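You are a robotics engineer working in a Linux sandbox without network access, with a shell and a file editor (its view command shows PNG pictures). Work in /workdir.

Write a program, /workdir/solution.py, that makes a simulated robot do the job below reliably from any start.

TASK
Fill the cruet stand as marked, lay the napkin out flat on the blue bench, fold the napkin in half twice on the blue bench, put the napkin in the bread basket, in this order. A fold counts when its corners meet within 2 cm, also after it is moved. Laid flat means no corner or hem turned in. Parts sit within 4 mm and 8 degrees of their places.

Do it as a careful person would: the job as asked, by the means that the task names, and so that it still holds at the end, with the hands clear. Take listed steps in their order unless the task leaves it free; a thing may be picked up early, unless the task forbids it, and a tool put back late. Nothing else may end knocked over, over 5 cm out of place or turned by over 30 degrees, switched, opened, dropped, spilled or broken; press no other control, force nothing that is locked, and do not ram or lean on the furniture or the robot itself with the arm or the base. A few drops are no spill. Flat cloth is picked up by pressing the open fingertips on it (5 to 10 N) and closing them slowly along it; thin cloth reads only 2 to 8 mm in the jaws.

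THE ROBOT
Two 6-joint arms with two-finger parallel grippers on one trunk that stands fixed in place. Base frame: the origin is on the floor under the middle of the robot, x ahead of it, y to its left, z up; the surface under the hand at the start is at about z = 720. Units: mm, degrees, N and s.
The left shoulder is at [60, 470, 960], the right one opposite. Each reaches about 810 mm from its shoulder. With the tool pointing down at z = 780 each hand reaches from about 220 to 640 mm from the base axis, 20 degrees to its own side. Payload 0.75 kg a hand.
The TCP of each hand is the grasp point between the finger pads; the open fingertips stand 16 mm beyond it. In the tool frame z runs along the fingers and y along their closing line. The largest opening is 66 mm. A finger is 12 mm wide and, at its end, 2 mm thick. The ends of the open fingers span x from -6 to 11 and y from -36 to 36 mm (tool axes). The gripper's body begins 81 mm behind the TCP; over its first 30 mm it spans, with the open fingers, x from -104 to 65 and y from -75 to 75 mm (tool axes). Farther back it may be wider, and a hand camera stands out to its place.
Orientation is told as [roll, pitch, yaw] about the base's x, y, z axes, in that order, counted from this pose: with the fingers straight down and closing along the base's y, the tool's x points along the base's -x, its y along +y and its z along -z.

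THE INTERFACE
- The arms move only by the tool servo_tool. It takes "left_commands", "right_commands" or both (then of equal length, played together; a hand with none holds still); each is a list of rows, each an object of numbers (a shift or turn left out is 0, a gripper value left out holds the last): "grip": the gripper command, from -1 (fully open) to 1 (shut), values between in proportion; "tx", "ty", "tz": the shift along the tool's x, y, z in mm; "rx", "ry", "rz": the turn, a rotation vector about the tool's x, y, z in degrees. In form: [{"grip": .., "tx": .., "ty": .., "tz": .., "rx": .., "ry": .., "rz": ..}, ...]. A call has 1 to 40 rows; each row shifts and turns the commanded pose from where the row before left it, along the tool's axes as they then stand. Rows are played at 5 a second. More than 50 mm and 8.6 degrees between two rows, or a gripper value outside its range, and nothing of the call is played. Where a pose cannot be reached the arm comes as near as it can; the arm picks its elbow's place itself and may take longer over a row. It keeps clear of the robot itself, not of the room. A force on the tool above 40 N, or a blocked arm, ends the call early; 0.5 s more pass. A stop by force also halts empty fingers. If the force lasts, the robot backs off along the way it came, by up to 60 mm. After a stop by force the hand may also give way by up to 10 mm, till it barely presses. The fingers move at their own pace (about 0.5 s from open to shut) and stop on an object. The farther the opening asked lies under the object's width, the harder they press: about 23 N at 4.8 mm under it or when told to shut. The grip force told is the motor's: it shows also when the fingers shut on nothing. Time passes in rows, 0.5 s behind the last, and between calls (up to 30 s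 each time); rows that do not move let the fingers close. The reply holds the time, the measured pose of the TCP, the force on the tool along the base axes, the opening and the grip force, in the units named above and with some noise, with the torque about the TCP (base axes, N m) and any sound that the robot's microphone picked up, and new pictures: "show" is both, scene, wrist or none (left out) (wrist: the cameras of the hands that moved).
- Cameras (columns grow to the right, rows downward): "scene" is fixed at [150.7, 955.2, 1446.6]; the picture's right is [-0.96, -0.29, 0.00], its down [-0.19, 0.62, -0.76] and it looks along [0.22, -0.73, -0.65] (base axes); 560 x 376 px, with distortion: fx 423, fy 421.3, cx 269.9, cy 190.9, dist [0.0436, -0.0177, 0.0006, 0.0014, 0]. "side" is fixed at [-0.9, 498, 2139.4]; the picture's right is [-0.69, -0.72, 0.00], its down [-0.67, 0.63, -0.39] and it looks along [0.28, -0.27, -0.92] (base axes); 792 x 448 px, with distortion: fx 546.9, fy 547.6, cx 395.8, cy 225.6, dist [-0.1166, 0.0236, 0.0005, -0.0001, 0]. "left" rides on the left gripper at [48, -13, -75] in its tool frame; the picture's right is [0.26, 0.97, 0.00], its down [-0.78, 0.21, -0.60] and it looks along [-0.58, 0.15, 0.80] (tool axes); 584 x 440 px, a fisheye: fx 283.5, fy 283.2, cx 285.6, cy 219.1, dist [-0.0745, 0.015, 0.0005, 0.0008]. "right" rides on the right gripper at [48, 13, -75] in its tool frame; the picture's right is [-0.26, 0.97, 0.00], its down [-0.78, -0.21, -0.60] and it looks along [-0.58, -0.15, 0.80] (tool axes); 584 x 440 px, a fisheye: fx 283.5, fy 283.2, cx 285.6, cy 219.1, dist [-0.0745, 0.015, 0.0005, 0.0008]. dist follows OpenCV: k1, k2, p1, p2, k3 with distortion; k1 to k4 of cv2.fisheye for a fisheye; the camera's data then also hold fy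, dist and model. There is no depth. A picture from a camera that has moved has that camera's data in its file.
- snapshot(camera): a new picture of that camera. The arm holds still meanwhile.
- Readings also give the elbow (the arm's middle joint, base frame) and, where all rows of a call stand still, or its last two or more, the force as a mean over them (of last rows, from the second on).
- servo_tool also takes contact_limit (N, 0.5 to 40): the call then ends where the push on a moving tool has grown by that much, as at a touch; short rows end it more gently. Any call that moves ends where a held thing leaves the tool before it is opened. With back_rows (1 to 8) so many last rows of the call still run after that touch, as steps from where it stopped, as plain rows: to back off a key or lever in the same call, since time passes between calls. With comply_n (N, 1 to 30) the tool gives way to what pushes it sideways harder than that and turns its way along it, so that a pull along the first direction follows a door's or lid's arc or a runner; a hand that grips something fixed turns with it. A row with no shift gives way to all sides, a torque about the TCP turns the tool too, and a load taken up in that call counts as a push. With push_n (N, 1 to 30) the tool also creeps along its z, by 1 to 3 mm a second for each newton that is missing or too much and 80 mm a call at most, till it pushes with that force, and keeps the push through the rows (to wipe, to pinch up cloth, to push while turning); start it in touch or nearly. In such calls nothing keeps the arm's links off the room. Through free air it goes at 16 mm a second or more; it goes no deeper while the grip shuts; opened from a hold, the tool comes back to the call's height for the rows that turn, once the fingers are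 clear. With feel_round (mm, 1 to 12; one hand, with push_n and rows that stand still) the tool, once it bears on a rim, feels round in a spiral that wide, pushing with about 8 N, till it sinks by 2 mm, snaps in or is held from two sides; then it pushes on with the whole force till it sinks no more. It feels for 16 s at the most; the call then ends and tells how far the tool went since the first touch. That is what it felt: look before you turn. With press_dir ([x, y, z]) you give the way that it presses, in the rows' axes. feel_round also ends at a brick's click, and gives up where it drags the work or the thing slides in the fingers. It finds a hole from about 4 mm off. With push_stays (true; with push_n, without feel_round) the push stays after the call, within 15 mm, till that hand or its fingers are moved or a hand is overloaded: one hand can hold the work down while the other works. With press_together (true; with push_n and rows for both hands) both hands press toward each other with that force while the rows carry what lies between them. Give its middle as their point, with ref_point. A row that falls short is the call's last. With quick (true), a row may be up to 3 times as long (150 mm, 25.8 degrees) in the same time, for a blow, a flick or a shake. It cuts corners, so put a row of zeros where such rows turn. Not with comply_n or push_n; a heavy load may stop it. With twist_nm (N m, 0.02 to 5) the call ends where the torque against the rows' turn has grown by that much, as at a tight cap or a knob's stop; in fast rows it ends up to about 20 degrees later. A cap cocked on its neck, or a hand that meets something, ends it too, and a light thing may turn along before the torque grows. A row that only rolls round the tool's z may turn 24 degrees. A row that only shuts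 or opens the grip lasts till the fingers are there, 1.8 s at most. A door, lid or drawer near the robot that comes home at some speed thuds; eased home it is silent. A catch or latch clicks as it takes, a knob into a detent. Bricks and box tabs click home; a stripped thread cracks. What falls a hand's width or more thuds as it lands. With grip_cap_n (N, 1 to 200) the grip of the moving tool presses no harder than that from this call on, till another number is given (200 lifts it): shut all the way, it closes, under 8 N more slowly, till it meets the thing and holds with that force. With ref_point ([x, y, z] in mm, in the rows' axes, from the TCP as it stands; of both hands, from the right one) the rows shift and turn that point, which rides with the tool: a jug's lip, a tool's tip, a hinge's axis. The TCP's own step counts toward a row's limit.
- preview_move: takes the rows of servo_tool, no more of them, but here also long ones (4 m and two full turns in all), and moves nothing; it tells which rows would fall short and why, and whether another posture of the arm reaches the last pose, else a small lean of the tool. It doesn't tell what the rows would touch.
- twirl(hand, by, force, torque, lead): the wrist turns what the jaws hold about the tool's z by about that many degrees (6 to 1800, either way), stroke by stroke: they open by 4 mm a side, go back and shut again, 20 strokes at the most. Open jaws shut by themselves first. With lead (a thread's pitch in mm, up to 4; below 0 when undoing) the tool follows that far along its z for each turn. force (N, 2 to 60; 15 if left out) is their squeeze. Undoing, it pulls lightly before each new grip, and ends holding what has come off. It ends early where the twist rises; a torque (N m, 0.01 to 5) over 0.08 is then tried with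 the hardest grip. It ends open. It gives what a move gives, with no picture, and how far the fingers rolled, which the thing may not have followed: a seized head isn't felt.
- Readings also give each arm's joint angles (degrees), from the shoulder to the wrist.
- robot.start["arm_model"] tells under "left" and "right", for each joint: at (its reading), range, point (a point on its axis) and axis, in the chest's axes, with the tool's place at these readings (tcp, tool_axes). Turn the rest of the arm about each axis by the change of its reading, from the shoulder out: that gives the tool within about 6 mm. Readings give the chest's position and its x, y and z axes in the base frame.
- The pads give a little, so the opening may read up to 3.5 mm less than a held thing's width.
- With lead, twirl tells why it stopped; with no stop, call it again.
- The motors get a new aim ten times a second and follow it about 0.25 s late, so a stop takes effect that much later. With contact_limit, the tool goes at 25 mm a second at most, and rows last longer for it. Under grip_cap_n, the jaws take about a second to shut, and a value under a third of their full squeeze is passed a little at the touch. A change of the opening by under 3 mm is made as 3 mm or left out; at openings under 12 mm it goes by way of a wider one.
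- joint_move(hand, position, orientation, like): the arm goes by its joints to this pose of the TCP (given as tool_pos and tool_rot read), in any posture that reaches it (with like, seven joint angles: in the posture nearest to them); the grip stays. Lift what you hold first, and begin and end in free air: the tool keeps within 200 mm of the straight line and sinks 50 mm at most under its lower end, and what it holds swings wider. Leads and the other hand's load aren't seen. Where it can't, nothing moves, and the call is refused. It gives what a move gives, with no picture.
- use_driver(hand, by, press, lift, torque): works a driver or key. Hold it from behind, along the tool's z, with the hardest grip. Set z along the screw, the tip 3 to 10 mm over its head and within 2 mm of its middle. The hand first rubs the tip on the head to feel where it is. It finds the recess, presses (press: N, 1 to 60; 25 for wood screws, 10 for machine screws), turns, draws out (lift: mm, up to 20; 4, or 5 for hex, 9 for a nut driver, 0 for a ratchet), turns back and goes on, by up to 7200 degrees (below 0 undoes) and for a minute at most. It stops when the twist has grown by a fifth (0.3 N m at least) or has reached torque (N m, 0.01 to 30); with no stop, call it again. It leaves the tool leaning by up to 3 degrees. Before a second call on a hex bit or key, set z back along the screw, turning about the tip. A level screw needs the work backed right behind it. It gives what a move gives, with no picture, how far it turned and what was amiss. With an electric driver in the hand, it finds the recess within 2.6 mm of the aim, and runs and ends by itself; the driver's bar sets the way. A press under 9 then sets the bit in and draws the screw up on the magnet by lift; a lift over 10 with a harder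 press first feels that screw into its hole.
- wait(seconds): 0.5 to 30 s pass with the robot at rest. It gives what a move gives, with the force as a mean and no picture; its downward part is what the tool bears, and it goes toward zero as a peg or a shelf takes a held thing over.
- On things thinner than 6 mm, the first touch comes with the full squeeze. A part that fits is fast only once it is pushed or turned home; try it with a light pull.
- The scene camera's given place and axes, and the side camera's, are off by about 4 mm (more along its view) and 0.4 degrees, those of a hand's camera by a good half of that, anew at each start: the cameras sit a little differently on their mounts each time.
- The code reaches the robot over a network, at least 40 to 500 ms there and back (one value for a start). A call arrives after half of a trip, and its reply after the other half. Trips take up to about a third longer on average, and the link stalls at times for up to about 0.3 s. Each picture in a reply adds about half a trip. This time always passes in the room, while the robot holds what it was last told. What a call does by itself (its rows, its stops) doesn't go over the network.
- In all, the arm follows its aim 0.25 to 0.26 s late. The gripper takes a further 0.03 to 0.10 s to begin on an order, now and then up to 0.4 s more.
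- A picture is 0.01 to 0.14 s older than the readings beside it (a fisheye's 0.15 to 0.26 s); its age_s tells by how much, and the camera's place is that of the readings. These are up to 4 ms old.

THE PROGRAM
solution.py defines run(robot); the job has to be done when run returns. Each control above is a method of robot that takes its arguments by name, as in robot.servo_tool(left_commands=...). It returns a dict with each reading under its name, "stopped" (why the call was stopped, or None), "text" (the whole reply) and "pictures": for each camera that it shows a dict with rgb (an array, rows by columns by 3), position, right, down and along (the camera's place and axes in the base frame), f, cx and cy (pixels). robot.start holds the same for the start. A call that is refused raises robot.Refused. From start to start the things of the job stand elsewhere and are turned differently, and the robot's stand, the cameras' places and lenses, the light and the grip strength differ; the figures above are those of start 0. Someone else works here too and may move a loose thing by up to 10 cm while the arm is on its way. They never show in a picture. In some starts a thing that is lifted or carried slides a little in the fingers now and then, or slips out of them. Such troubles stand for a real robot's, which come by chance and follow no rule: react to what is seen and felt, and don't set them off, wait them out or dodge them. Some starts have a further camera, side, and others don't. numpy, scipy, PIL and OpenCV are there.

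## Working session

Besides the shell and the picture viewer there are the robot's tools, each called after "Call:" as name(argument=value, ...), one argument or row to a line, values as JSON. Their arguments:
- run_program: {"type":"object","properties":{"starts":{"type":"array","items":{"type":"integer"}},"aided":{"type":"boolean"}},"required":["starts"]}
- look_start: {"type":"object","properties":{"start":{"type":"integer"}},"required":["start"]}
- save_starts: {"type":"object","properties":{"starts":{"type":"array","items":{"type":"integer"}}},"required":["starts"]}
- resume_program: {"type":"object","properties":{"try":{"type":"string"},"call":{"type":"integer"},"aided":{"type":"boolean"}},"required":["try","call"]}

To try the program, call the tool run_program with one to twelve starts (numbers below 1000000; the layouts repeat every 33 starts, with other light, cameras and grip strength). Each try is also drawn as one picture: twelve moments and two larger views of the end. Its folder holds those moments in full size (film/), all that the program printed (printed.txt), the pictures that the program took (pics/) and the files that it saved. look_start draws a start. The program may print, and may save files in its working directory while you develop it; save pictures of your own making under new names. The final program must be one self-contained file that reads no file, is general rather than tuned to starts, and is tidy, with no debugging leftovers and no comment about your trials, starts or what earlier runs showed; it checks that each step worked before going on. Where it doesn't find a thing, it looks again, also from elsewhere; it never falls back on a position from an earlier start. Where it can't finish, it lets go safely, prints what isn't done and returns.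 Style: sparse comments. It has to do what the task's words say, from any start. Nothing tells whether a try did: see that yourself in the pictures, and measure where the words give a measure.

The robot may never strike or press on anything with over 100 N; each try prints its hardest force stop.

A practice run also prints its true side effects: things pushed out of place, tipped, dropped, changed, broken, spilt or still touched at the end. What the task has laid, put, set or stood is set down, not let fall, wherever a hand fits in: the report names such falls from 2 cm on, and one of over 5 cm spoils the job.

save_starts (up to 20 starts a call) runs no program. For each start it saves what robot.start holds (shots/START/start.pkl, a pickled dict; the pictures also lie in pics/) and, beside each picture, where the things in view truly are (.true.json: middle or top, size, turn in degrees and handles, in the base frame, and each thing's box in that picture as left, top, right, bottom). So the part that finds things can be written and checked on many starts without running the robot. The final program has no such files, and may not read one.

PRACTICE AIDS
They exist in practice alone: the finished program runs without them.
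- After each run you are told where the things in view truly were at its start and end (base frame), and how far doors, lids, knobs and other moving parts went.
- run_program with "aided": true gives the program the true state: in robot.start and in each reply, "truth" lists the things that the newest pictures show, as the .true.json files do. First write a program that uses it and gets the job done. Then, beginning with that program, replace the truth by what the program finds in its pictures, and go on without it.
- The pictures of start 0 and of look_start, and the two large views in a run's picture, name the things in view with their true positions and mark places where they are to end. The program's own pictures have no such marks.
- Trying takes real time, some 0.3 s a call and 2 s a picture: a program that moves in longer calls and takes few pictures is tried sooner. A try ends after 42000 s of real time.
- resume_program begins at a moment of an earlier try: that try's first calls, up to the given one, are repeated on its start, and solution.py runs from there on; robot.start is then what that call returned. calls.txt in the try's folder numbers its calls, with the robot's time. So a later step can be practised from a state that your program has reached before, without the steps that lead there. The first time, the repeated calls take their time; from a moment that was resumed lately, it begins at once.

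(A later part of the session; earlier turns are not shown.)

```bash
cd /workdir; cat dev/parts/10_base.py; cat dev/devkit.py
```

```text
"""Fills the cruet stand, spreads the napkin, folds it twice and lays it in the bread basket."""
import functools
import itertools
import re

import cv2
import numpy as np
from scipy import ndimage
from scipy.optimize import least_squares
from scipy.spatial import cKDTree
from scipy.spatial.transform import Rotation

BENCH_Z = 720.0
UP = np.array([0.0, 0.0, 1.0])
SOFTNESS = np.array([0.33, 0.2, 0.15, 0.4, 0.4, 0.4])  # degrees a newton metre
TOOL_DOWN = np.diag([-1.0, 1.0, -1.0])


class Unfinished(Exception):
    pass


# ---------------------------------------------------------------- geometry

def turn(vector):
    return Rotation.from_rotvec(np.radians(vector)).as_matrix()


def turn_of(matrix):
    return np.degrees(Rotation.from_matrix(matrix).as_rotvec())


def about_z(angle):
    c, s = np.cos(np.radians(angle)), np.sin(np.radians(angle))
    return np.array([[c, -s, 0], [s, c, 0], [0, 0, 1.0]])


def about_y(angle):
    c, s = np.cos(np.radians(angle)), np.sin(np.radians(angle))
    return np.array([[c, 0, s], [0, 1.0, 0], [-s, 0, c]])


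def tool_axes(angles):
    roll, pitch, yaw = angles
    c, s = np.cos(np.radians(roll)), np.sin(np.radians(roll))
    return about_z(yaw) @ about_y(pitch) @ np.array([[1.0, 0, 0], [0, c, -s], [0, s, c]]) @ TOOL_DOWN


def tool_angles(axes):
    return Rotation.from_matrix(axes @ TOOL_DOWN).as_euler("xyz", degrees=True)


def wrap(angle):
    return (angle + 180) % 360 - 180


def norm(vector):
    return np.linalg.norm(vector, axis=-1)


def unit(vector):
    vector = np.asarray(vector, float)
    return vector / (norm(vector)[..., None] + 1e-12)


def heading(vector):
    return np.degrees(np.arctan2(vector[1], vector[0]))


def toward(angle):
    return np.array([np.cos(np.radians(angle)), np.sin(np.radians(angle))])


def at_height(points, z):
    points = np.asarray(points, float)[..., :2]
    return np.concatenate([points, np.full(points.shape[:-1] + (1,), z)], -1)


def raised(pose, height):
    return np.asarray(pose, float) + [0, 0, height, 0, 0, 0]


# ---------------------------------------------------------------- cameras

class View:
    """A picture with its camera's pose; a hand's picture follows that arm's calibration."""

    def __init__(self, picture, arm=None):
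        self.rgb = np.asarray(picture["rgb"])
        self.focal = np.array([picture["f"], picture.get("fy", picture["f"])], float)
        self.middle = np.array([picture["cx"], picture["cy"]], float)
        self.dist = np.array(picture.get("dist", np.zeros(5)), float)
        self.fisheye = picture.get("model") == "fisheye"
        axes = np.array([picture["right"], picture["down"], picture["along"]], float).T
        self.told = np.array(picture["position"], float), Rotation.from_matrix(axes).as_matrix()
        self.arm = arm
        self.position, self.axes = self.told
        if arm:
            self.joints, self.width = arm.joints.copy(), arm.width
            self.told_tool = arm.forward(self.joints)
            self.update()

    def pose_with(self, errors):
        p0, r0 = self.told_tool
        p1, r1 = self.arm.frame(self.joints, errors)
        return (p1 + r1 @ (r0.T @ (self.told[0] - p0) + errors[6:9]),
                r1 @ turn(errors[9:12]) @ r0.T @ self.told[1])

    def update(self):
        if self.arm:
            self.position, self.axes = self.pose_with(self.arm.errors)
            self.tool = self.arm.frame(self.joints)
        return self

    def project(self, points, pose=None):
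        position, axes = pose or (self.position, self.axes)
        local = (np.asarray(points, float) - position) @ axes
        xy, z, k = local[..., :2], local[..., 2:], self.dist
        if self.fisheye:
            radius = norm(xy)[..., None] + 1e-9
            angle = np.minimum(np.arctan2(radius, z), 1.6)
            s = angle ** 2
            flat = xy / radius * angle * (1 + s * (k[0] + s * (k[1] + s * (k[2] + s * k[3]))))
        else:
            xy = np.clip(xy / np.maximum(z, 1), -1.6, 1.6)
            s = np.sum(xy ** 2, -1, keepdims=True)
            flat = (xy * (1 + s * (k[0] + s * (k[1] + s * k[4])))
                    + 2 * xy.prod(-1, keepdims=True) * k[[2, 3]] + (s + 2 * xy ** 2) * k[[3, 2]])
        return flat * self.focal + self.middle

    def rays(self, pixels):
        flat = (np.asarray(pixels, float) - self.middle) / self.focal
        k, seen = self.dist, norm(flat)[..., None] + 1e-9
        true = seen
        for _ in range(8):
            s = true ** 2
            true = seen / (1 + s * (k[0] + s * (k[1] + (s * (k[2] + s * k[3]) if self.fisheye else 0))))
        angle = true if self.fisheye else np.arctan(true)
        return np.concatenate([flat / seen * np.sin(angle), np.cos(angle)], -1) @ self.axes.T

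    def on_plane(self, pixels, z):
        rays = self.rays(pixels)
        return self.position + rays * ((z - self.position[2]) / np.minimum(rays[..., 2:], -1e-3))


def sample(image, pixels, border=0):
    grid = np.asarray(pixels, np.float32)
    shape = grid.shape[:-1]
    count = int(np.prod(shape))
    flat = np.zeros((-(-count // 1024) * 1024, 2), np.float32)
    flat[:count] = grid.reshape(-1, 2)
    values = cv2.remap(image, flat.reshape(-1, 1024, 2), None, cv2.INTER_LINEAR, borderValue=(border,) * 4)
    return values.reshape((-1,) + image.shape[2:])[:count].reshape(shape + image.shape[2:])


def disc(radius):
    return cv2.getStructuringElement(cv2.MORPH_ELLIPSE, (2 * int(radius) + 1,) * 2)


class Grid:
    """A level raster: rows run along x, columns along y."""

    def __init__(self, low, high, step):
        self.low, self.step = np.array(low, float), step
        self.shape = tuple(np.ceil((np.array(high) - self.low) / step).astype(int))
        self.points = self.point(np.stack(np.indices(self.shape), -1))

    def point(self, cell):
        return self.low + np.asarray(cell) * self.step

    def cell(self, point):
        return (np.asarray(point)[..., :2] - self.low) / self.step

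    def read(self, image, points, border=0):
        return sample(image, self.cell(points)[..., ::-1], border)


# ---------------------------------------------------------------- arms

class Arm:
    """Poses are true ones, as [x, y, z, roll, pitch, yaw] with the yaw not wrapped."""

    def __init__(self, start, name):
        self.name, self.side = name, 1 if name == "left" else -1
        model, used = start["arm_model"][name], [0, 1, 3, 4, 5, 6]
        points = np.array(model["point"])[used] + start["chest position"]
        self.shoulder = points[1]
        self.upper, self.fore = norm(points[2] - points[1]), norm(points[4] - points[2])
        self.hand = norm(np.array(model["tcp"]) + start["chest position"] - points[4])
        self.crank = np.degrees(np.arccos(self.fore / self.upper))
        self.limits = np.array(model["range"])[used]
        self.errors = np.zeros(15)  # joint zeros, the camera's shift and turn on its mount, the shoulder's shift
        self.grip = -1.0
        self.read(start)
        self.command = self.joints - self.lag(self.joints)[0]
        self.goal = self.pose()

    def read(self, reply):
        self.force = np.array(reply[self.name + "_force"], float)
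        self.width = reply[self.name + "_grip_width"]
        told = np.array(reply[self.name + "_joint angles"], float)[[0, 1, 3, 4, 5, 6]]
        fine = self.inverse(np.array(reply[self.name + "_tool_pos"]),
                            tool_axes(reply[self.name + "_tool_rot"]), told)[0]
        self.joints = fine if np.abs(fine - told).max() < 0.5 else told

    def forward(self, q):
        base = about_z(-self.side * q[0])
        fore = base @ about_y(q[1] + q[2])
        axes = fore @ about_z(-self.side * q[3]) @ about_y(q[4]) @ about_z(-self.side * q[5])
        elbow = self.shoulder + self.upper * (base @ about_y(q[1] + self.crank))[:, 2]
        return elbow + self.fore * fore[:, 2] + self.hand * axes[:, 2], axes

    def inverse(self, position, axes, near):
        """Joint angles for a pose, and how many degrees the elbow is from being stretched."""
        wrist = position - self.hand * axes[:, 2] - self.shoulder
        span, azimuth = norm(wrist), heading(wrist)
        cosine = (span ** 2 - self.upper ** 2 - self.fore ** 2) / (2 * self.upper * self.fore)
        bend = np.arccos(np.clip(cosine, -1, 1))
        lift = np.degrees(np.arctan2(norm(wrist[:2]), wrist[2])
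                          - np.arctan2(self.fore * np.sin(bend), self.upper + self.fore * np.cos(bend)))
        bend = np.degrees(bend)
        rest = (about_z(azimuth) @ about_y(lift + bend)).T @ axes
        first, last = heading(rest[:, 2]), heading([-rest[2, 0], rest[2, 1]])
        middle = np.degrees(np.arccos(np.clip(rest[2, 2], -1, 1)))
        options = np.array([[-self.side * azimuth, lift - self.crank, bend + self.crank,
                             -self.side * (first + flip), middle * (1 - flip / 90), -self.side * (last + flip)]
                            for flip in (0, 180)])
        options = near + wrap(options - near)
        q = options[np.argmin(np.abs(options - near)[:, 3:].sum(1))]
        return q, bend - 10 if cosine < 1 else -10 - 100 * (cosine - 1)

    def posture(self, pose, most_twist=100):
        """The usual joint angles for a pose, with the wrist bent downward and its roll told by the yaw."""
        roll = self.side * (pose[5] - heading(pose[:2] - self.shoulder[:2]))
        q, spare = self.solve(pose, np.array([0, 0, 90, 0, 80, roll]))
        if wrap(q[4]) < 0 or abs(q[3]) > 60:
            twist = wrap(q[3] + 180 * (wrap(q[4]) < 0))
            q, spare = self.solve(pose, np.array([0, 0, 90, twist, 60, roll - twist]))
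        return q, min(spare, q[4] - 12, most_twist - abs(q[3]))

    def frame(self, joints=None, errors=None):
        errors = self.errors if errors is None else errors
        position, axes = self.forward((self.joints if joints is None else joints) + errors[:6])
        return position + errors[12:], axes

    def solve(self, pose, near):
        """The readings at which the tool truly has this pose, and how many degrees the joints have to spare."""
        q, spare = self.inverse(pose[:3] - self.errors[12:], tool_axes(pose[3:]), near + self.errors[:6])
        q = q - self.errors[:6]
        return q, min(spare, (q - self.limits[:, 0]).min(), (self.limits[:, 1] - q).min(), q[2] - self.crank - 10)

    def pose(self):
        position, axes = self.frame()
        angles = tool_angles(axes)
        expected = self.side * (self.joints[5] - self.joints[0])
        angles[2] = expected + wrap(angles[2] - expected)
        return np.r_[position, angles]

    def lag(self, q):
        """How far the soft joints sag from their command, and how far friction lets them trail it."""
        sines = np.sin(np.radians([q[1] + self.crank, q[1] + q[2], q[1] + q[2] + q[4]]))
        elbow = 3.0 * sines[1] + 0.65 * sines[2]
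        shoulder = 5.4 * sines[0] + elbow
        return (np.array([0, 0.2 * shoulder, 0.12 * elbow, 0, 0, 0]),
                np.array([0.18, 0.5 + 0.11 * abs(shoulder), 0.45, 0.15, 0.25, 0.18]))

    def give(self, force):
        """How far a force on the fingers shifts and turns the tool."""
        here, axes = self.frame()
        slopes = np.array([self.frame(self.joints + step)[0] - here for step in np.eye(6)])
        there, bent = self.frame(self.joints + SOFTNESS * (slopes @ force) * 0.0573)
        return np.r_[there - here, wrap(tool_angles(bent) - tool_angles(axes))]

    def drag(self):
        """Where each joint stands in its friction band: 1 when it is being drawn upward, -1 downward."""
        sag, friction = self.lag(self.joints)
        return (self.command + sag - self.joints) / friction

    def assume(self, drag):
        sag, friction = self.lag(self.joints)
        self.command = self.joints - sag + drag * friction

    def rows(self, poses, grips):
        """Servo rows that lead through the poses; with each, its joint command and how the joints then move."""
        q, drag = self.joints, np.clip(self.drag(), -1, 1)
        position, axes = self.forward(self.command)
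        rows, states, run = [], [], np.zeros(6)
        for pose, grip in zip(poses, grips):
            step = self.solve(pose, q)[0] - q
            q, drag = q + step, np.clip(drag + step / 0.06, -1, 1)
            run = np.where(run * step > 0, run, 0) + step
            sag, friction = self.lag(q)
            aim, aim_axes = self.forward(q - sag + drag * friction)
            shift, twist = axes.T @ (aim - position), turn_of(axes.T @ aim_axes)
            shift, twist = shift * min(1, 49.5 / (norm(shift) + 1e-9)), twist * min(1, 8.5 / (norm(twist) + 1e-9))
            position, axes = position + axes @ shift, axes @ turn(twist)
            rows.append(dict(zip(("tx", "ty", "tz", "rx", "ry", "rz", "grip"), map(float, [*shift, *twist, grip]))))
            states.append((self.inverse(position, axes, q)[0], run))
        return rows, states


def grip_for(width):
    return float(np.clip(1 - width / 33.0, -1, 1))


class Rig:
    def __init__(self, robot):
        self.robot = robot
        self.left, self.right = Arm(robot.start, "left"), Arm(robot.start, "right")
        self.arms = [self.left, self.right]
        self.fixed = [name for name in ("side", "scene") if name in robot.start["pictures"]]
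        self.rested = True

    def other(self, arm):
        return self.right if arm is self.left else self.left

    def note(self, reply):
        self.reply, self.rested = reply, False
        for arm in self.arms:
            arm.read(reply)
        return reply["stopped"]

    def play(self, paths, grips=None, pressing=False, **options):
        """Plays equally long lists of poses, one a row; returns why it was stopped, or None."""
        first, count = 0, len(next(iter(paths.values())))
        grips = {arm: np.broadcast_to((grips or {}).get(arm, arm.grip), count) for arm in paths}
        while first < count:
            last = first + int(np.ceil((count - first) / np.ceil((count - first) / 40)))
            commands, states = {}, {}
            for arm, path in paths.items():
                commands[arm.name + "_commands"], states[arm] = arm.rows(path[first:last], grips[arm][first:last])
            stopped = self.note(self.robot.servo_tool(**commands, **options))
            cut = re.search(r"(?:the arm can:|stopped in) row (\d+)", self.reply["text"])
            if cut:
                last = min(last, first + max(1, int(cut[1])))
            for arm, path in paths.items():
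                (arm.command, run), arm.goal = states[arm][last - first - 1], np.array(path[last - 1])
                arm.grip = float(grips[arm][last - 1])
                if stopped or cut and norm(arm.pose()[:3] - arm.goal[:3]) > 12:
                    arm.command, arm.goal = arm.joints - arm.lag(arm.joints)[0], arm.pose()
                elif not pressing:
                    known = np.where(np.abs(run) > 1, np.sign(run), 0)
                    arm.assume(np.clip(arm.drag(), np.where(known > 0, 0.8, -1.2), np.where(known < 0, -0.8, 1.2)))
< truncated lines 344-353 >
...ugh their waypoints."""
        routes = {arm: np.vstack([arm.goal, np.atleast_2d(route)]) for arm, route in routes.items()}
        paths = {arm: [] for arm in routes}
        for leg in range(len(next(iter(routes.values()))) - 1):
            steps = np.array([route[leg + 1] - route[leg] for route in routes.values()])
            count = int(max(norm(steps[:, :3]).max() / (speed / 5), norm(steps[:, 3:]).max() / 7)) + 1
            for (arm, route), step in zip(routes.items(), steps):
                paths[arm] += [route[leg] + step * (k + 1) / count for k in range(count)]
        return self.play(paths, grips, **options)

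    def travel(self, routes, speed=170, grips=None):
        stopped = self.move(routes, speed, grips)
        if stopped:
            raise Unfinished("an arm was stopped on its way: " + stopped)

    def settle(self, arms, within=1.0, tries=4):
        for _ in range(tries):
            off = [arm for arm in arms if norm(arm.pose()[:3] - arm.goal[:3]) > within]
            if not off:
                break
            self.play({arm: [arm.goal] for arm in off})

    def set_grip(self, grips, rows=2, **options):
        commands = {}
        for arm, grip in grips.items():
            commands[arm.name + "_commands"] = [{"grip": float(g)} for g in np.linspace(arm.grip, grip, rows + 1)[1:]]
            arm.grip = grip
        return self.note(self.robot.servo_tool(**commands, **options))

    def wait(self, seconds):
        self.note(self.robot.wait(seconds=seconds))
        self.rested = True

    def look(self, camera):
        arm = camera if isinstance(camera, Arm) else None
        if arm and not self.rested:
            self.wait(0.5)
        name = arm.name if arm else camera
        return View(self.robot.snapshot(camera=name)["pictures"][name], arm)
import pickle, numpy as np, cv2, copy
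import sol
from sol import *
np.set_printoptions(suppress=True,linewidth=200,precision=1)
def T(r): return {t['name']+('_top' if 'top' in t else ''):t for t in r.get('truth',[])}
def save(name,obj): pickle.dump(obj,open(name,'wb'))
def png(name,im): cv2.imwrite(name,np.ascontiguousarray(im[...,::-1]) if im.ndim==3 else im)
def inside(P,stand,Tr):
    t=Tr['cruet stand']; P=np.array(P,float)
    return (P-[*t['centre'][:2],0])@about_z(stand[2]-t['yaw']).T+[*stand[:2],0]
LOG=[]
def WHY(g): return ' / '.join(l for l in g.reply['text'].split('\n') if not l.startswith(('left_','right_','time_s','chest')))[:260]
def watch(g,limit=8):
    play=g.play
    def p(paths,grips=None,pressing=False,**k):
        st=play(paths,grips,pressing,**k)
        for a,path in paths.items():
            e=a.pose()-path[-1]; LOG.append((a.name,len(path),st,pressing or bool(k),e))
            if st: print('STOP',a.name,g.reply['time_s'],st[:90],a.force,e[:3])
            if not st and not k and not pressing and (norm(e[:3])>limit or norm(e[3:])>5): print('OFF',a.name,g.reply['time_s'],path[-1],e,round(a.posture(path[-1])[1]),WHY(g))
        return st
    g.play=p
def strip(g):
    g.robot=None; g.__dict__.pop('play',None); g.__dict__.pop('look',None); g.reply=None
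def keep(g,S,name='state.pkl',**more):
    """state for resume_program"""
    d=dict(g.__dict__); 
    for k in ('robot','play','look','reply'): d.pop(k,None)
    sg=S.calibration.sightings
    for s,_ in sg: s.view.rgb=s.view.rgb[:1,:1]
    save(name,dict(rig=d,cal=S.calibration,**more))
def back(robot,path,cls=None):
    d=pickle.load(open(path if '/' in path[:1] else '/workdir/runs/%s/state.pkl'%path,'rb'))
    g=Rig.__new__(Rig); g.__dict__.update(d['rig']); g.robot=robot
    S=(cls or Survey)(g); S.calibration=d['cal']; g.wait(0.5); watch(g)
    for a in g.arms:
        if not hasattr(a,'command'): a.assume(a.__dict__.pop('drag'))
    return g,S,d
def tru(g):
    """all truth via a fixed camera"""
    out={}
    for c in g.fixed: out.update(T(g.robot.snapshot(camera=c)))
    return out
class Nap:
    def __init__(s,g,S,T0): s.g,s.S,s.T0=g,S,T0
    def __call__(s,tag=None):
        t=T(s.g.robot.snapshot(camera='side' if 'side' in s.g.fixed else 'scene')).get('napkin') or tru(s.g).get('napkin')
        if not t: print(tag,'not in view'); return None
        oc=inside(t['own_corners'],s.S.calibration.stand,s.T0); s.t=t
        if tag: print(tag,oc.round().astype(int).tolist(),t['lies_open'],t['top_z'],{k:v for k,v in t.items() if k not in('box','centre','corners','lies_open','name','own_corners','top_z')} or '')
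        return oc
def setup(robot,path):
    g,S,d=back(robot,path); T0=d['T0']; C=S.calibration
    room=Room(C); b=inside(T0['bread basket']['centre'],C.stand,T0); room.basket=np.r_[b[:2],C.stand[2]-T0['cruet stand']['yaw']]; room.ledge=b[0]+85+262
    return g,S,T0,room,Nap(g,S,T0)
def orth(v,grid,z=722):
    px=v.project(at_height(grid.points,z)); return sample(v.rgb,px), sample(blind(v),px,1)==0
def topview(views,oc=None,low=(190,-130),high=(700,330),step=1.0,z=722):
    """x up, y left; the mean of the views"""
    grid=Grid(low,high,step); acc=0; w=1e-6
    for v in views:
        im,ok=orth(v,grid,z); acc=acc+im*ok[...,None].astype(float); w=w+ok
    im=(acc/w[...,None]).astype(np.uint8)
    f=lambda p:tuple(int(round(k)) for k in (np.array(grid.shape)-1-grid.cell(np.array(p,float)))[::-1])
    im=np.ascontiguousarray(im[::-1,::-1])
    for x in range(200,701,100): cv2.putText(im,str(x),(0,f([x,0])[1]+4),0,.4,(255,255,0),1)
    for y in range(-300,401,100): cv2.putText(im,str(y),(f([0,y])[0]-10,10),0,.4,(255,255,0),1)
    for x in range(200,701,50):
        for y in range(-300,401,50): cv2.circle(im,f([x,y]),1,(255,255,0),-1)
    if oc is not None:
        for k,p in enumerate(oc): cv2.circle(im,f(p),3,(0,255,0),1); cv2.putText(im,str(k),f(p),0,.5,(0,255,0),1)
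    return im
def draw(N,oc=None,low=(190,-150),high=(700,350),marks=(),view=None,plain=False):
    im=topview(N.views if view is None else [N.views[view]],oc,low,high)
    f=lambda p:np.round(np.array([high[1]-1-p[1],high[0]-1-p[0]])).astype(np.int32)
    if plain: return im
    if N.area: cv2.polylines(im,[np.array([f(p) for p in N.outline])],True,(0,0,0),1)
    if N.area:
        for c in N.corners:
            cv2.line(im,tuple(map(int,f(c.tip))),tuple(map(int,f(c.tip+38*toward(c.inward)))),(255,0,255),2)
            cv2.putText(im,'%d/%d'%(100*c.trueness,c.opening),tuple(map(int,f(c.tip-22*toward(c.inward))+[-22,4])),0,.45,(255,255,255),1)
    for p in marks: cv2.drawMarker(im,tuple(map(int,f(p))),(255,0,255),cv2.MARKER_CROSS,12,2)
    return im
def offline(run):
    import glob
    d=pickle.load(open(glob.glob('/workdir/runs/%s*/state.pkl'%run)[0],'rb')); C=d['cal']; T0=d['T0']
    room=Room(C); b=inside(T0['bread basket']['centre'],C.stand,T0); room.basket=np.r_[b[:2],C.stand[2]-T0['cruet stand']['yaw']]; room.ledge=b[0]+85+262
    return room,pickle.load(open(glob.glob('/workdir/runs/%s*/log.pkl'%run)[0],'rb'))
def dry(run):
    import glob
    d=pickle.load(open(glob.glob('/workdir/runs/%s*/state.pkl'%run)[0],'rb')); g=Rig.__new__(Rig); g.__dict__.update(d['rig'])
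    S=Survey(g); S.calibration=C=d['cal']; T0=d['T0']
    room=Room(C); b=inside(T0['bread basket']['centre'],C.stand,T0); room.basket=np.r_[b[:2],C.stand[2]-T0['cruet stand']['yaw']]; room.ledge=b[0]+85+262
    return g,S,room
class Shots:
    """numbered pictures + a log of views with the true corners"""
    def __init__(s,g,H,room,nap): s.g,s.H,s.room,s.nap,s.k,s.log=g,H,room,nap,0,[]; H.debug=s.debug; s.pics=()
    def put(s,im): png('top%02d.png'%s.k,im); s.k+=1
    def debug(s,tag):
        s.nap(tag)
        if tag in s.pics: s.put(s.g.look('scene').rgb)
    def __call__(s,target=None,tag='free'):
        V=s.H.look(np.array([400,s.H.middle] if target is None else target,float)); oc=s.nap(tag); N=Napkin(V,s.room)
        m=s.H.middle; s.put(draw(N,oc,(180,m-230),(660,m+230),view=int(m<0 or 1))); s.log.append(dict(views=V,oc=oc)); save('log.pkl',s.log); return N,oc
def gaps(oc): return {(i,j):(oc[i]-oc[j]).round().astype(int).tolist() for i in range(4) for j in range(i) if norm(oc[i]-oc[j])<80}
def shear(oc):
    a=(oc[0]-oc[1]+oc[3]-oc[2])[:2]; b=(oc[2]-oc[1]+oc[3]-oc[0])[:2]; return round(90-np.degrees(np.arccos(unit(a)@unit(b))),1),round(norm(a)/2),round(norm(b)/2)

class Pics:
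    def __init__(s,limit=60): s.k=0; s.limit=limit
    def put(s,im):
        if s.k<s.limit: png('top%02d.png'%s.k,im)
        s.k+=1
    def held(s,view,c,foot,axis):
        im=view.rgb.copy(); fr=Rotation.align_vectors([axis],[UP])[0].as_matrix()
        for z in (0,c.wall/2):
            for p in view.project((c.radius*circle(36)+z*UP)@fr.T+foot): cv2.circle(im,tuple(np.clip(p,-999,999).round().astype(int).tolist()),1,(255,0,255),-1)
        s.put(im[:380,60:524])
def seated(g):
    Tr=tru(g); t=Tr['cruet stand']; out=[]
    for c in CRUETS:
        if c.name not in Tr: out.append('?'); continue
        e=Tr[c.name]; d=np.array(e['centre'])-on_stand(np.r_[t['centre'][:2],t['yaw']],c.well)
        out.append('%s %.0f z%.0f t%d'%(c.name[:3],norm(d[:2]),e['foot_top_z'][0],e['tilt']))
    return ' | '.join(out)
import contextlib,io
@contextlib.contextmanager
def quiet(name='out.txt'):
    with open(name,'a',buffering=1) as f, contextlib.redirect_stdout(f): yield

class HeldLog:
    def __init__(s,g,S,F): s.g,s.S,s.F,s.log=g,S,F,[]
    def __call__(s,tag,view):
        Tr=T(s.g.robot.snapshot(camera='left')); c=s.F.held
        if 'cruet stand' in Tr: s.T0=Tr
        e=Tr.get(c.name); v=copy.copy(view); v.__dict__.pop('tones',None); v.arm=copy.copy(view.arm)
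        p=inside(e['centre'],s.ref[0],s.ref[1]) if e else None
        if e: print('  TRUE',tag,c.name,view.tool[1].T@(p-view.tool[0]),e['tilt'],e['foot_top_z'])
        s.log.append((tag,c.name,v,s.F.foot,e,p))

import glob,os
class Dev:
    """builds the job's objects, fresh or from the checkpoint that matches robot.start"""
    def __init__(s,robot,old=None):
        s.g=g=Rig(robot); watch(g); s.S=Survey(g); s.room=s.S.room; s.M=Mover(g,s.S); s.F=Filler(g,s.S,s.M); s.H=Hands(g,s.S); s.K=Folder(s.H); s.K.debug=s.scooping
        s.k=0; s.log=[]; s.label='start'; s.ref=None; s.F.debug=lambda *a:None; s.H.debug=s.debug; s.pics=(); s.aided='truth' in robot.start
        t=robot.start['time_s']
        if old:
            d=pickle.load(open('/workdir/runs/%s/state.pkl'%old,'rb')); s.restore(dict(arms=d['rig']['arms'],cal=d['cal'],room=d['room'],ref=(d['room'].stand,d['T0']),shifts=(np.zeros(2),np.zeros(2)),label='filled'))
        elif t>1:
            for f in sorted(glob.glob('/workdir/runs/*/ck_%.1f_*.pkl'%t)):
                d=pickle.load(open(f,'rb'))
                if np.abs(d['arms'][0].joints-g.left.joints).max()+np.abs(d['arms'][1].joints-g.right.joints).max()<0.5: s.restore(d); break
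            else: raise SystemExit('no checkpoint')
    def restore(s,d):
        C=s.S.calibration; C.places=d['cal'].places; C.sightings=d['cal'].sightings
        for a,b in zip(s.g.arms,d['arms']): a.__dict__.update(b.__dict__)
        for sg,_ in C.sightings: sg.view.arm=getattr(s.g,sg.view.arm.name)
        by={c.name:c for c in CRUETS}; r=d['room']
        s.room.ledge,s.room.basket,s.room.loose,s.room.seated=r.ledge,r.basket,{by[c.name]:f for c,f in r.loose.items()},[by[c.name] for c in r.seated]
        s.M.stand_shift,s.M.basket_shift=d['shifts']; s.ref=d['ref']; s.label=d['label']; s.g.wait(0.5)
    def ck(s,label):
        s.g.wait(0.5); s.label=label
        for sg,_ in s.S.calibration.sightings: sg.view.rgb=sg.view.rgb[:1,:1]; sg.view.__dict__.pop('tones',None)
        save('ck_%.1f_%s.pkl'%(s.g.reply['time_s'],label),dict(arms=s.g.arms,cal=s.S.calibration,room=s.room,ref=s.ref,shifts=(s.M.stand_shift,s.M.basket_shift),label=label))
    def mark(s):
        if s.aided: s.ref=(s.room.stand.copy(),tru(s.g))
    def true(s,reply=None):
        if not s.aided: return None
        t=T(reply or {}).get('napkin')
        for c in s.g.fixed+['left','right']:
            t=t or T(s.g.robot.snapshot(camera=c)).get('napkin')
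        s.t=t
        return inside(t['own_corners'],*s.ref) if t else None
    def say(s,tag,reply=None):
        oc=s.true(reply)
        if oc is not None: print('%4d'%s.g.reply['time_s'],tag,(oc-[0,0,720]).round().astype(int).tolist(),s.t['lies_open'],'top',int(s.t['top_z']-720),'shear %.1f %d %d'%shear(oc) if s.t['lies_open']>.8 else 'gaps %s'%[int(norm(oc[i]-oc[j])) for i in range(4) for j in range(i) if norm(oc[i]-oc[j])<100])
        return oc
    def put(s,im,tag=''):
        im=np.ascontiguousarray(im); cv2.putText(im,'%d %s'%(s.k,tag),(40,34),0,.8,(255,255,0),2); png('top%02d.png'%s.k,im); s.k+=1
    def debug(s,tag,N=None,marks=()):
        if N is not None:
            oc=s.say('pic%d %s'%(s.k,tag)); c=np.array([430,0]) if tag[0]=='l' else N.middle.round(); h=260 if tag[0]=='l' else 195 if tag=='fold1' else 130; s.put(cv2.resize(draw(N,oc,c-h,c+h,marks,view=-1,plain=tag[0]!='l'),(520,520)),tag)
            vs=[copy.copy(v) for v in N.views]
            for v in vs: v.__dict__.pop('tones',None); v.arm=copy.copy(v.arm)
            save('look%02d.pkl'%(s.k-1),dict(views=vs,oc=oc,room=s.room,t=getattr(s,'t',None))); s.ck('%s.%d'%(tag,s.k-1))
        elif tag in s.pics:
            s.say(tag); p=tip_of(s.g.right.pose()); p[2]=(p[2]+720)/2
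            for c in s.cams:
                v=s.g.look(c); r=int(200*v.focal[0]/norm(p-v.position)); m=np.clip(v.project(p),r,np.array(v.rgb.shape[1::-1])-r).astype(int)
                s.put(cv2.resize(v.rgb[m[1]-r:m[1]+r,m[0]-r:m[0]+r],(520,520),interpolation=cv2.INTER_CUBIC),tag)
        elif tag in s.says: s.say(tag)
    says=(); zooms=False; cams=('scene',)
    def scooping(s,tag,scoops=()):
        for c in scoops if s.zooms else ():
            v=s.g.look(c.arm); w=copy.copy(v); w.arm=copy.copy(v.arm); k=copy.copy(c); k.arm=w.arm; save('scoop%02d.pkl'%s.k,(tag,w,k)); r=85 if tag=='before' else 150; m=np.clip(v.project(c.point(45,0,5)),r,[584-r,440-r]).astype(int); v.rgb=(255*(v.rgb/255.)**0.6).astype(np.uint8)
            s.put(cv2.resize(np.rot90(v.rgb[m[1]-r:m[1]+r,m[0]-r:m[0]+r],-c.arm.side),(520,520),interpolation=cv2.INTER_CUBIC),tag)
        s.debug(tag)
def previews(g):
    """tells when the robot's own preview objects to a two-hand call"""
    robot=g.robot
    class R:
        def __getattr__(s,k): return getattr(robot,k)
        def servo_tool(s,**k):
            rows={n:v for n,v in k.items() if n.endswith('_commands')}
            if len(rows)==2:
                t=robot.preview_move(**rows)['text']
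                if 'short' in t: print('PREVIEW',len(rows['left_commands']),t[:420].replace('\n',' '))
            t0=g.reply['time_s']; r=robot.servo_tool(**k); x=WHY_(r)
            if x: print('TEXT',r['time_s'],x)
            return r
    g.robot=R()
def WHY_(r): return ' / '.join(l for l in r['text'].split('\n') if not l.startswith(('left_','right_','time_s','chest','left joints allow','right joints allow','truth')))[:300]
```

```bash
cd /workdir; sed -n 340,356p dev/parts/10_base.py; cat dev/parts/60_napkin.py; cat dev/parts/75_scoop.py
```

```text
                    arm.command, arm.goal = arm.joints - arm.lag(arm.joints)[0], arm.pose()
                elif not pressing:
                    known = np.where(np.abs(run) > 1, np.sign(run), 0)
                    arm.assume(np.clip(arm.drag(), np.where(known > 0, 0.8, -1.2), np.where(known < 0, -0.8, 1.2)))
            # bunched cloth that settles in the jaws is told as lost
            if stopped and not ("left the tool" in stopped and all(1 < arm.width < 12 for arm in paths)):
                return stopped
            if any(norm(arm.goal[:3] - path[last - 1][:3]) > 60 for arm, path in paths.items()):
                return "out of reach"
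            first = last
        return None

    def move(self, routes, speed=170, grips=None, **options):
        """Moves the arms together along straight lines through their waypoints."""
        routes = {arm: np.vstack([arm.goal, np.atleast_2d(route)]) for arm, route in routes.items()}
        paths = {arm: [] for arm in routes}
        for leg in range(len(next(iter(routes.values()))) - 1):


# ---------------------------------------------------------------- seeing the napkin

SIDE = 330.0
CHECK = 29.3  # the period of the checks; the napkin's midlines are borders between stripes


def hues(rgb):
    """Redness against green, and warmth against blue."""
    r, g, b = np.moveaxis(rgb, -1, 0) + 4
    return (r - g) / (r + g), (r - b) / (r + b), (g - b) / (g + b)


def spread_out(values, known, sigma):
    """Fills a raster from its known cells."""
    known = known.astype(np.float32)
    blur = lambda image: cv2.GaussianBlur(image, (0, 0), sigma)
    return (blur(values * known) + 1e-3 * np.median(values[known > 0])) / (blur(known) + 1e-3)


def cloth_in(view, grid, room, z):
    """For each cell: whether this picture shows cloth there, and whether it shows the cell at all."""
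    points = at_height(grid.points, z)
    pixels = view.project(points)
    rgb = sample(smooth(view, 0.5), pixels)
    hidden = room.hidden(view, 4)
    paint_hull(hidden, view, on_stand(room.stand, box_surface((-85, 85), (-70, 70), (-26, 0), 200)))
    shown = (sample(hidden, pixels, 1) == 0) & (room.before_ledge(points) > 6) & (points[..., 0] > room.front + 3)
    red, warm, yellow = hues(rgb)
    checks = shown & (red > 0.24) & (yellow < 0.4 * red) & (rgb[..., 0] > 45)
    checks = cv2.morphologyEx(checks.astype(np.uint8), cv2.MORPH_OPEN, disc(2 / grid.step))
    if checks.sum() * grid.step ** 2 < 200:
        return np.zeros(grid.shape, bool), shown, red
    distance = ndimage.distance_transform_edt(checks == 0) * grid.step
    near = shown & (distance < 18) & (warm > -0.08)
    whites = near & (red < np.percentile(red[near], 25))
    white, tint = np.median(warm[whites]), np.median(yellow[whites])
    bench = spread_out(warm, shown & (distance > 30) & (warm < white - 0.03), 12 / grid.step)
    cloth = shown & (distance < 45) & (warm > (white + bench) / 2) & (yellow < tint + 0.06 + 0.3 * np.maximum(red, 0))
    return cloth, shown, red


class Corner:
    """A tip of the outline; trueness tells how well it and its checks match a flat corner of the napkin."""

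    def __init__(self, napkin, index):
        outline = napkin.outline
        self.tip = outline[index]
        near = napkin.inner[norm(napkin.inner - self.tip) < 55]
        self.inward = heading(near.mean(0) - self.tip)
        self.opening = len(near) * 9 / (np.pi * 55 ** 2) * 360
        fits = [self.match(napkin, self.inward + turned) for turned in range(-16, 17, 4)]
        self.trueness, point, inward = max(fits, key=lambda fit: fit[0])
        if self.trueness > 0.55:
            self.tip, self.inward = point, inward

    def match(self, napkin, inward):
        axes = np.array([toward(inward - 45), toward(inward + 45)])
        steps = np.arange(-27, 80, 2.0)
        points = self.tip + np.stack(np.meshgrid(steps, steps, indexing="ij"), -1) @ axes
        cloth, red = (napkin.grid.read(image, points) for image in (napkin.mask.astype(np.float32), napkin.red))
        u, v = np.meshgrid(*[np.arange(-15, 64, 2.0)] * 2, indexing="ij")
        inside = ((u > 0) & (v > 0)).astype(np.float32)
        total = lambda image, weight: cv2.matchTemplate(image, weight.astype(np.float32), cv2.TM_CCORR)
        wrong = (inside.sum() - total(cloth, inside) + total(cloth, 1 - inside)) / inside.sum()
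        spread = np.sqrt(np.maximum(total(red ** 2, inside) - total(red, inside) ** 2 / inside.sum(), 1e-3))
        checks = sum(np.abs(total(red, unit((inside * np.sin(2 * np.pi * (w - SIDE / 2) / CHECK)).ravel()).reshape(u.shape)))
                     for w in (u, v)) / spread / np.sqrt(2)
        score = checks - 2 * wrong
        cell = np.array(np.unravel_index(np.argmax(score), score.shape))
        return score.max(), self.tip + (2 * cell - 12) @ axes, inward


class Napkin:
    """The napkin's outline on the bench, from pictures taken at different places."""

    def __init__(self, views, room, z=BENCH_Z + 3):
        self.grid = grid = Grid((150, -560), (780, 480), 1.0)
        self.views = views  # dev
        masks, shown, reds = map(np.array, zip(*(cloth_in(view, grid, room, z) for view in views)))
        self.sights = list(zip(reds, shown))
        mask = (masks.any(0) & (masks | ~shown).all(0)).astype(np.uint8)
        mask = cv2.morphologyEx(cv2.morphologyEx(mask, cv2.MORPH_CLOSE, disc(2)), cv2.MORPH_OPEN, disc(2))
        contours = cv2.findContours(mask, cv2.RETR_EXTERNAL, cv2.CHAIN_APPROX_NONE)[0]
        self.area = max(map(cv2.contourArea, contours), default=0)
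        if self.area:
            contour = max(contours, key=cv2.contourArea)
            self.mask = cv2.drawContours(np.zeros_like(mask), [contour], 0, 1, -1)
            self.outline = grid.point(contour[:, 0, ::-1])
            self.inner = grid.points[::3, ::3][self.mask[::3, ::3] > 0]
            self.middle = self.inner.mean(0)
            nearness = shown / np.array([norm(at_height(grid.points, z) - view.position) ** 6 for view in views])
            self.red = ((reds * nearness).sum(0) / (nearness.sum(0) + 1e-30)).astype(np.float32)

    def corners(self):
        kernel = disc(28).astype(np.float32)
        filled = self.grid.read(cv2.filter2D(self.mask.astype(np.float32), -1, kernel / kernel.sum()), self.outline)
        tips = (filled < 0.42) & (filled <= ndimage.minimum_filter1d(filled, 61, mode="wrap"))
        return [Corner(self, index) for index in np.flatnonzero(tips & ~np.roll(tips, 1))]

    def frame(self):
        """The corners of the four straight lines that bound the outline best, counterclockwise."""
        box = cv2.boxPoints(cv2.minAreaRect(self.outline.astype(np.float32))).astype(float)
        box = box[np.argsort([heading(point - self.middle) for point in box])]
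        for _ in range(3):
            lines = []
            for a, b in zip(box, np.roll(box, -1, 0)):
                along, across = (self.outline - a) @ unit(b - a), (self.outline - a) @ toward(heading(b - a) + 90)
                near = (np.abs(along - norm(b - a) / 2) < norm(b - a) / 2 - 15) & (np.abs(across) < 30)
                if near.sum() < 20:
                    return box
                *way, x, y = cv2.fitLine(self.outline[near].astype(np.float32), cv2.DIST_L2, 0, 0.01, 0.01).ravel()
                lines.append([way[1], -way[0], way[0] * y - way[1] * x])
            meets = np.cross(np.roll(lines, 1, 0), lines)
            box = meets[:, :2] / meets[:, 2:]
        return box

    @property
    def sides(self):
        return norm(np.roll(self.frame, -1, 0) - self.frame)

    def stripe_way(self, about):
        """The direction of the stripes that run near a given one."""
        core = cv2.erode(self.mask, disc(10))[::3, ::3] > 0
        angles = heading(about) + np.arange(-7, 7.1, 0.2)
        strength = np.zeros(len(angles))
        for red, shown in self.sights:
            used = core & shown[::3, ::3]
            points, values = self.grid.points[::3, ::3][used], red[::3, ::3][used]
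            bands = (points @ toward(heading(about) + 90) // (2 * CHECK)).astype(int)
            waves = np.exp(2j * np.pi / CHECK * points @ toward(angles + 90))
            for band in np.unique(bands):
                strength += np.abs((values[bands == band] - values.mean()) @ waves[bands == band])
        return toward(angles[np.argmax(strength)])

    def shear(self):
        """By how many degrees the weave is out of square; positive where the frame's first corner is acute."""
        a, b, c, d = self.frame
        return np.degrees(np.arcsin(self.stripe_way(b - a + c - d) @ self.stripe_way(d - a + c - b)))

    def tips(self):
        """For each corner of the frame: the outline's farthest point, the way into the cloth, and how blunt it is."""
        tips = []
        for corner, before, after in zip(self.frame, np.roll(self.frame, 1, 0), np.roll(self.frame, -1, 0)):
            inward = unit(unit(before - corner) + unit(after - corner))
            depth = self.outline @ inward
            front = self.outline[depth < depth.min() + 5]
            across = front @ toward(heading(inward) + 90)
            middle = (front[np.argmin(across)] + front[np.argmax(across)]) / 2
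            tips.append((middle + (depth.min() - middle @ inward) * inward, inward, np.ptp(across)))
        return tips

    @property
    def tip_gaps(self):
        return norm(self.outline[:, None] - self.frame).min(0)

    @property
    def dents(self):
        """How far the outline strays inside and outside its frame."""
        depths = [cv2.pointPolygonTest(self.frame.astype(np.float32), tuple(map(float, point)), True) for point in self.outline[::3]]
        return max(depths), -min(depths)

    def is_flat(self):
        return (self.area > 0.985 * SIDE ** 2 and SIDE - 7 < self.sides.min() and self.sides.max() < SIDE + 12
                and self.tip_gaps.max() < 10 and max(self.dents) < 9)

    def is_folded(self, times):
        sides = np.sort(self.sides)
        wanted = SIDE / np.array([2, 2, times, times])
        return np.abs(sides - wanted).max() < 25 and self.area > 0.9 * SIDE ** 2 / 2 ** times

    def stripes(self, point, way):
        """The stripes that cross a line through a point, as a wave's amplitude and phase there."""
        along, across = np.arange(-58, 58.1, 2.0), np.arange(-12, 18, 2.0)
        inward = toward(heading(way) + 90)
        inward *= np.sign(inward @ (self.middle - point))
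        profile = self.grid.read(self.red, point + along[:, None, None] * way + across[:, None] * inward).mean(1)
        return np.sum((profile - profile.mean()) * np.hanning(len(along)) * np.exp(2j * np.pi * along / CHECK))

    def midline(self, inset, most):
        """Points on the line that halves the napkin, inside its left and its right edge, told by the checks."""
        first = np.argmax(self.frame[:, 1] + np.roll(self.frame[:, 1], -1))
        a, b, c, d = np.roll(self.frame, -first, 0)
        ends, ways = np.array([a + b, c + d]) / 2, unit(np.array([b - a, c - d]))
        points = ends + inset * unit(ends[::-1] - ends)
        waves = np.array([self.stripes(point, way) for point, way in zip(points, ways)])
        shifts = np.angle(waves * -1j * np.sign(waves.sum().imag)) / (2 * np.pi) * CHECK
        print("midline", shifts, np.abs(waves))
        return points + np.clip(shifts, -most, most)[:, None] * ways


# ---------------------------------------------------------------- taking several layers by their faces

SLOPE, SKEW, FLIP = 38.0, 18.0, 158.0
GAPE = 40.0
DEEP, FROM_END = 24.0, 32.0
SHOVED, HELD = 50.0, 36.0
LIFTED, LANDED = (55, DEEP, 68), (33, 18, 10)


def sloped(arm, tip, way, slope, flip=0, width=0):
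    """The pose that slopes down along a heading, rolled about its axis, with its lower fingertip at a point."""
    yaw = way + 90 * arm.side
    axes = tool_axes([arm.side * (slope - 90), 0, yaw]) @ about_z(-arm.side * flip)
    return tipped(tip + width / 2 * axes[:, 1] * np.sign(axes[2, 1]), axes, yaw + arm.side * flip)


class Scoop:
    """A corner that a hand takes from its own side; along leads from the corner along that side's edge."""

    def __init__(self, arm, corner, along):
        self.arm, self.corner, self.along = arm, corner, unit(along)
        self.inward = -arm.side * np.sign(along[0]) * toward(heading(along) + 90)
        self.way = heading(self.inward - np.tan(np.radians(SKEW)) * self.along)

    def point(self, along, inside, height):
        return at_height(self.corner + along * self.along + inside * self.inward, BENCH_Z + height)

    def pose(self, along, inside, height, width=0, flip=0, slope=SLOPE):
        return sloped(self.arm, self.point(along, inside, height), self.way, slope, flip, width)

    def biting(self, along):
        return sloped(self.arm, self.point(along, 23, 7), heading(self.inward), 54, -90)

    def shoving(self, width, drop=2.5, slope=52):
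        """The pose with one fingertip on the cloth and the other on the bench, toward the cloth's end."""
        level = sloped(self.arm, self.point(0, 0, 0), self.way, slope, -90)
        push = np.r_[toward(self.way - 90 * self.arm.side), 0]
        axes = turn(np.degrees(drop / width) * np.cross(push, UP)) @ tool_axes(level[3:])
        return tipped(self.point(SHOVED, 46, 6.5 + drop / 2) - width / 2 * push, axes, level[5])

    def peeling(self, back, height, slope=SLOPE, hanging=48):
        """The pose that holds the corner over a point of the diagonal; high up, the cloth hangs flat from it."""
        diagonal = unit(self.along + self.inward)
        low = self.pose(0, 0, 0, slope=slope)
        high = sloped(self.arm, UP, heading(self.inward - self.along), hanging, -90)
        first, last = tool_axes(low[3:]), tool_axes(high[3:])
        axes = turn(np.clip((height - 16) / 80, 0, 1) * turn_of(last @ first.T)) @ first
        return tipped(self.point(HELD, DEEP, height) + np.r_[back * diagonal, 0], axes, low[5] - 30 * self.arm.side)

    def height(self):
        pose = self.arm.pose()
        return tip_of(pose)[2] - self.arm.width / 2 * abs(tool_axes(pose[3:])[2, 1]) - BENCH_Z


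class Folder:
    def __init__(self, hands):
        self.hands, self.rig, self.survey, self.room = hands, hands.rig, hands.survey, hands.room

    def together(self, scoops, route, speed, width=None, **options):
        grips = None if width is None else {scoop.arm: grip_for(width) for scoop in scoops}
        if self.rig.move({scoop.arm: route(scoop) for scoop in scoops}, speed, grips, **options):
            raise Lost()

    def jaws(self, scoops, pose, first, last):
        """Opens or shuts the jaws while the lower finger stays."""
        widths = np.r_[np.linspace(first, last, int(abs(last - first) / 7) + 2)[1:], last]
        self.rig.play({scoop.arm: [pose(scoop, width) for width in widths] for scoop in scoops},
                      {scoop.arm: [grip_for(width) for width in widths] for scoop in scoops})

    def hump(self, scoops, along=37, width=18):
        """Raises a hump in two layers by friction."""
        self.together(scoops, lambda s: [raised(s.biting(along), 200) + [20, 40 * s.arm.side, 0, 0, 0, 0],
                                         raised(s.biting(along), 60)], 220, 46)
        self.together(scoops, lambda s: [raised(s.biting(along), 12)], 90)
        self.hands.bite({s.arm: s.biting(along) for s in scoops}, {s.arm: s.along for s in scoops}, width, 9)
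        self.debug("bitten")
        self.together(scoops, lambda s: [raised(s.arm.goal, 3)], 40)
        self.rig.set_grip({s.arm: grip_for(GAPE) for s in scoops}, 4)
        self.together(scoops, lambda s: [raised(s.arm.goal, 35)], 120)

    def shove(self, scoop, first=62, last=21):
        """Raises a hump in all layers by pushing their ends along the bench."""
        rig, arm, start = self.rig, scoop.arm, scoop.shoving(first)
        print("spare", arm.posture(start)[1], self.room.clearance(arm, start, first))
        self.hands.approach({arm: start}, first)
        rig.settle([arm], 1.5, 3)
        offset = self.hands.touch_down({arm: start}, 9)[arm] - start
        print("down", arm.pose() - start, offset)
        self.debug("down")
        widths = np.r_[np.linspace(first, last, 11)[1:], last, last]
        rig.play({arm: [scoop.shoving(width) + offset for width in widths]}, {arm: [grip_for(width) for width in widths]}, pressing=True)
        print("shut", arm.pose() - scoop.shoving(last), arm.width)
        self.debug("bitten")
        self.hands.unload([arm])
        self.together([scoop], lambda s: [raised(s.arm.goal, 3)], 40)
        rig.set_grip({arm: grip_for(GAPE)}, 4)
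        self.together([scoop], lambda s: [raised(s.arm.goal, 35)], 120)

    def take(self, scoops, tunnel=48, grasp=FROM_END):
        """Slides the lower finger through a hump and clamps the layers."""
        rig, arms = self.rig, [scoop.arm for scoop in scoops]
        self.together(scoops, lambda s: [s.pose(tunnel, -5, 65, 0, -45, 46), s.pose(tunnel, -14, 20, GAPE),
                                         s.pose(tunnel, -14, 5, GAPE)], 120)
        rig.settle(arms, 1.5, 3)
        self.together(scoops, lambda s: [s.pose(tunnel, -14, -4, GAPE)], 20, pressing=True)
        floor = {scoop: scoop.height() for scoop in scoops}
        self.debug("before", scoops)
        for back, inside, height in ((0, -12, 1), (1, -6, 0.5), (2, 0, 0.5), (3, 6, 0.5), (4, 13, 2), (6, DEEP, 6)):
            self.together(scoops, lambda s: [s.pose(tunnel - back, inside, floor[s] + height, GAPE)], 40, pressing=True)
        self.together(scoops, lambda s: [s.pose(grasp, DEEP, 16, GAPE)], 50)
        rig.settle(arms, 2, 2)
        self.jaws(scoops, lambda s, width: s.pose(grasp, DEEP, 16, width), GAPE, 0)
        print("clamp", np.array(list(floor.values())), [arm.width for arm in arms])
        self.debug("clamped")

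    def left_behind(self, scoop):
        """How much cloth still lies under a lifted corner."""
        view = self.rig.look(scoop.arm)
        points = [scoop.point(along, inside, 2) for along in range(12, 41, 2) for inside in range(10, 37, 2)]
        return np.mean(hues(sample(smooth(view, 1), view.project(points)))[1] > 0)

    def arc(self, start, end, share):
        """A pose on the way of a corner that is turned over onto another."""
        ahead, high = (1 - np.cos(np.pi * share)) / 2, np.sin(np.pi * share)
        first, last = start.point(FROM_END, DEEP, 16), end.point(*LANDED)
        return sloped(start.arm, first + ahead * (last - first) + 95 * high * UP,
                      start.way + share * wrap(end.way - start.way), SLOPE + 5 * share - 15 * high, FLIP * share)

    def fold_over(self, napkin):
        """Turns the near end of the strip over onto its far end."""
        rig = self.rig
        far_left, near_left, near_right, far_right = np.roll(napkin.frame, -np.argmax(napkin.frame @ [1, 1]), 0)
        sides = (rig.left, near_left, far_left), (rig.right, near_right, far_right)
        ends = {Scoop(arm, near, far - near): Scoop(arm, far, near - far) for arm, near, far in sides}
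        self.hump(list(ends))
        self.take(list(ends))
        self.together(ends, lambda s: [s.pose(*LIFTED)], 70)
        print("under", [self.left_behind(scoop) for scoop in ends])
        self.debug("lifted", ends)
        shares = np.linspace(0, 1, 13)
        self.together(ends, lambda s: [self.arc(s, ends[s], share) for share in shares[3:-1]], 110)
        self.together(ends, lambda s: [self.arc(s, ends[s], 1)], 60)
        rig.settle(rig.arms, 2, 3)
        self.debug("laid")
        scoops = list(ends.values())
        over = lambda s, inside, height, width: s.pose(LANDED[0], inside, height, width, FLIP, SLOPE + 5)
        self.jaws(scoops, lambda s, width: over(s, *LANDED[1:], width), 0, 16)
        self.together(scoops, lambda s: [over(s, -12, 10, 16), over(s, -25, 70, 16)], 60)
        self.together(scoops, lambda s: [s.pose(along, -40, 200, 16, flip)
                                         for along, flip in ((70, FLIP), (90, 120), (110, 80), (130, 40), (150, 0))], 200)
        return self.hands.see("fold2")

    def stow(self, napkin):
        """Carries the napkin by its loose corners, which lie far and right, and lays it out in the basket."""
        rig, arm, basket = self.rig, self.rig.right, self.room.basket
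        corner, _, _, near = np.roll(napkin.frame, -np.argmax(napkin.frame @ [1, -1]), 0)
        scoop = Scoop(arm, corner, near - corner)
        self.survey.park(rig.left)
        self.shove(scoop)
        self.take([scoop], 36, HELD)
        axes = about_z(basket[2])[:2, :2]
        target = Scoop(arm, basket[:2] + axes @ [88, -88], axes @ [-1, 0])
        lift = [scoop.peeling(*step) for step in ((12, 45), (35, 80), (85, 130), (140, 185), (165, 250))]
        lay = [target.peeling(*step, 58, 40) for step in ((212, 250), (212, 210), (178, 182), (85, 100), (40, 62), (12, 34), (0, 14))]
        self.together([scoop], lambda s: lift[:2], 70)
        self.debug("lifted", [scoop])
        self.together([scoop], lambda s: lift[2:], 100)
        self.debug("up")
        self.together([scoop], lambda s: lay[:1], 130)
        rig.wait(1)
        self.debug("over")
        self.together([scoop], lambda s: lay[1:4], 80)
        self.debug("half")
        self.together([scoop], lambda s: lay[4:], 60)
        self.debug("laid")
        at = lambda inside, height, width: target.pose(HELD, inside, height, width, slope=58)
        self.jaws([scoop], lambda s, width: at(DEEP, 14, width), 0, 14)
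        self.together([scoop], lambda s: [at(4, 22, 14), at(-10, 50, 14), at(-10, 110, 14)], 50)

    def see_stowed(self):
        arm, basket = self.rig.right, self.room.basket
        views = [self.survey.see(arm, viewpoint(arm, at_height(basket, BASKET_FLOOR), basket[2], 5, 330))]
        napkin = Napkin(views, self.room, BASKET_FLOOR + 6)
        self.hands.debug("stowed", napkin)
        print("   seen %.3f" % (napkin.area / SIDE ** 2), napkin.sides.round(), "%.1f" % napkin.shear, napkin.tip_gaps.round(), np.round(napkin.dents))
        return napkin
```

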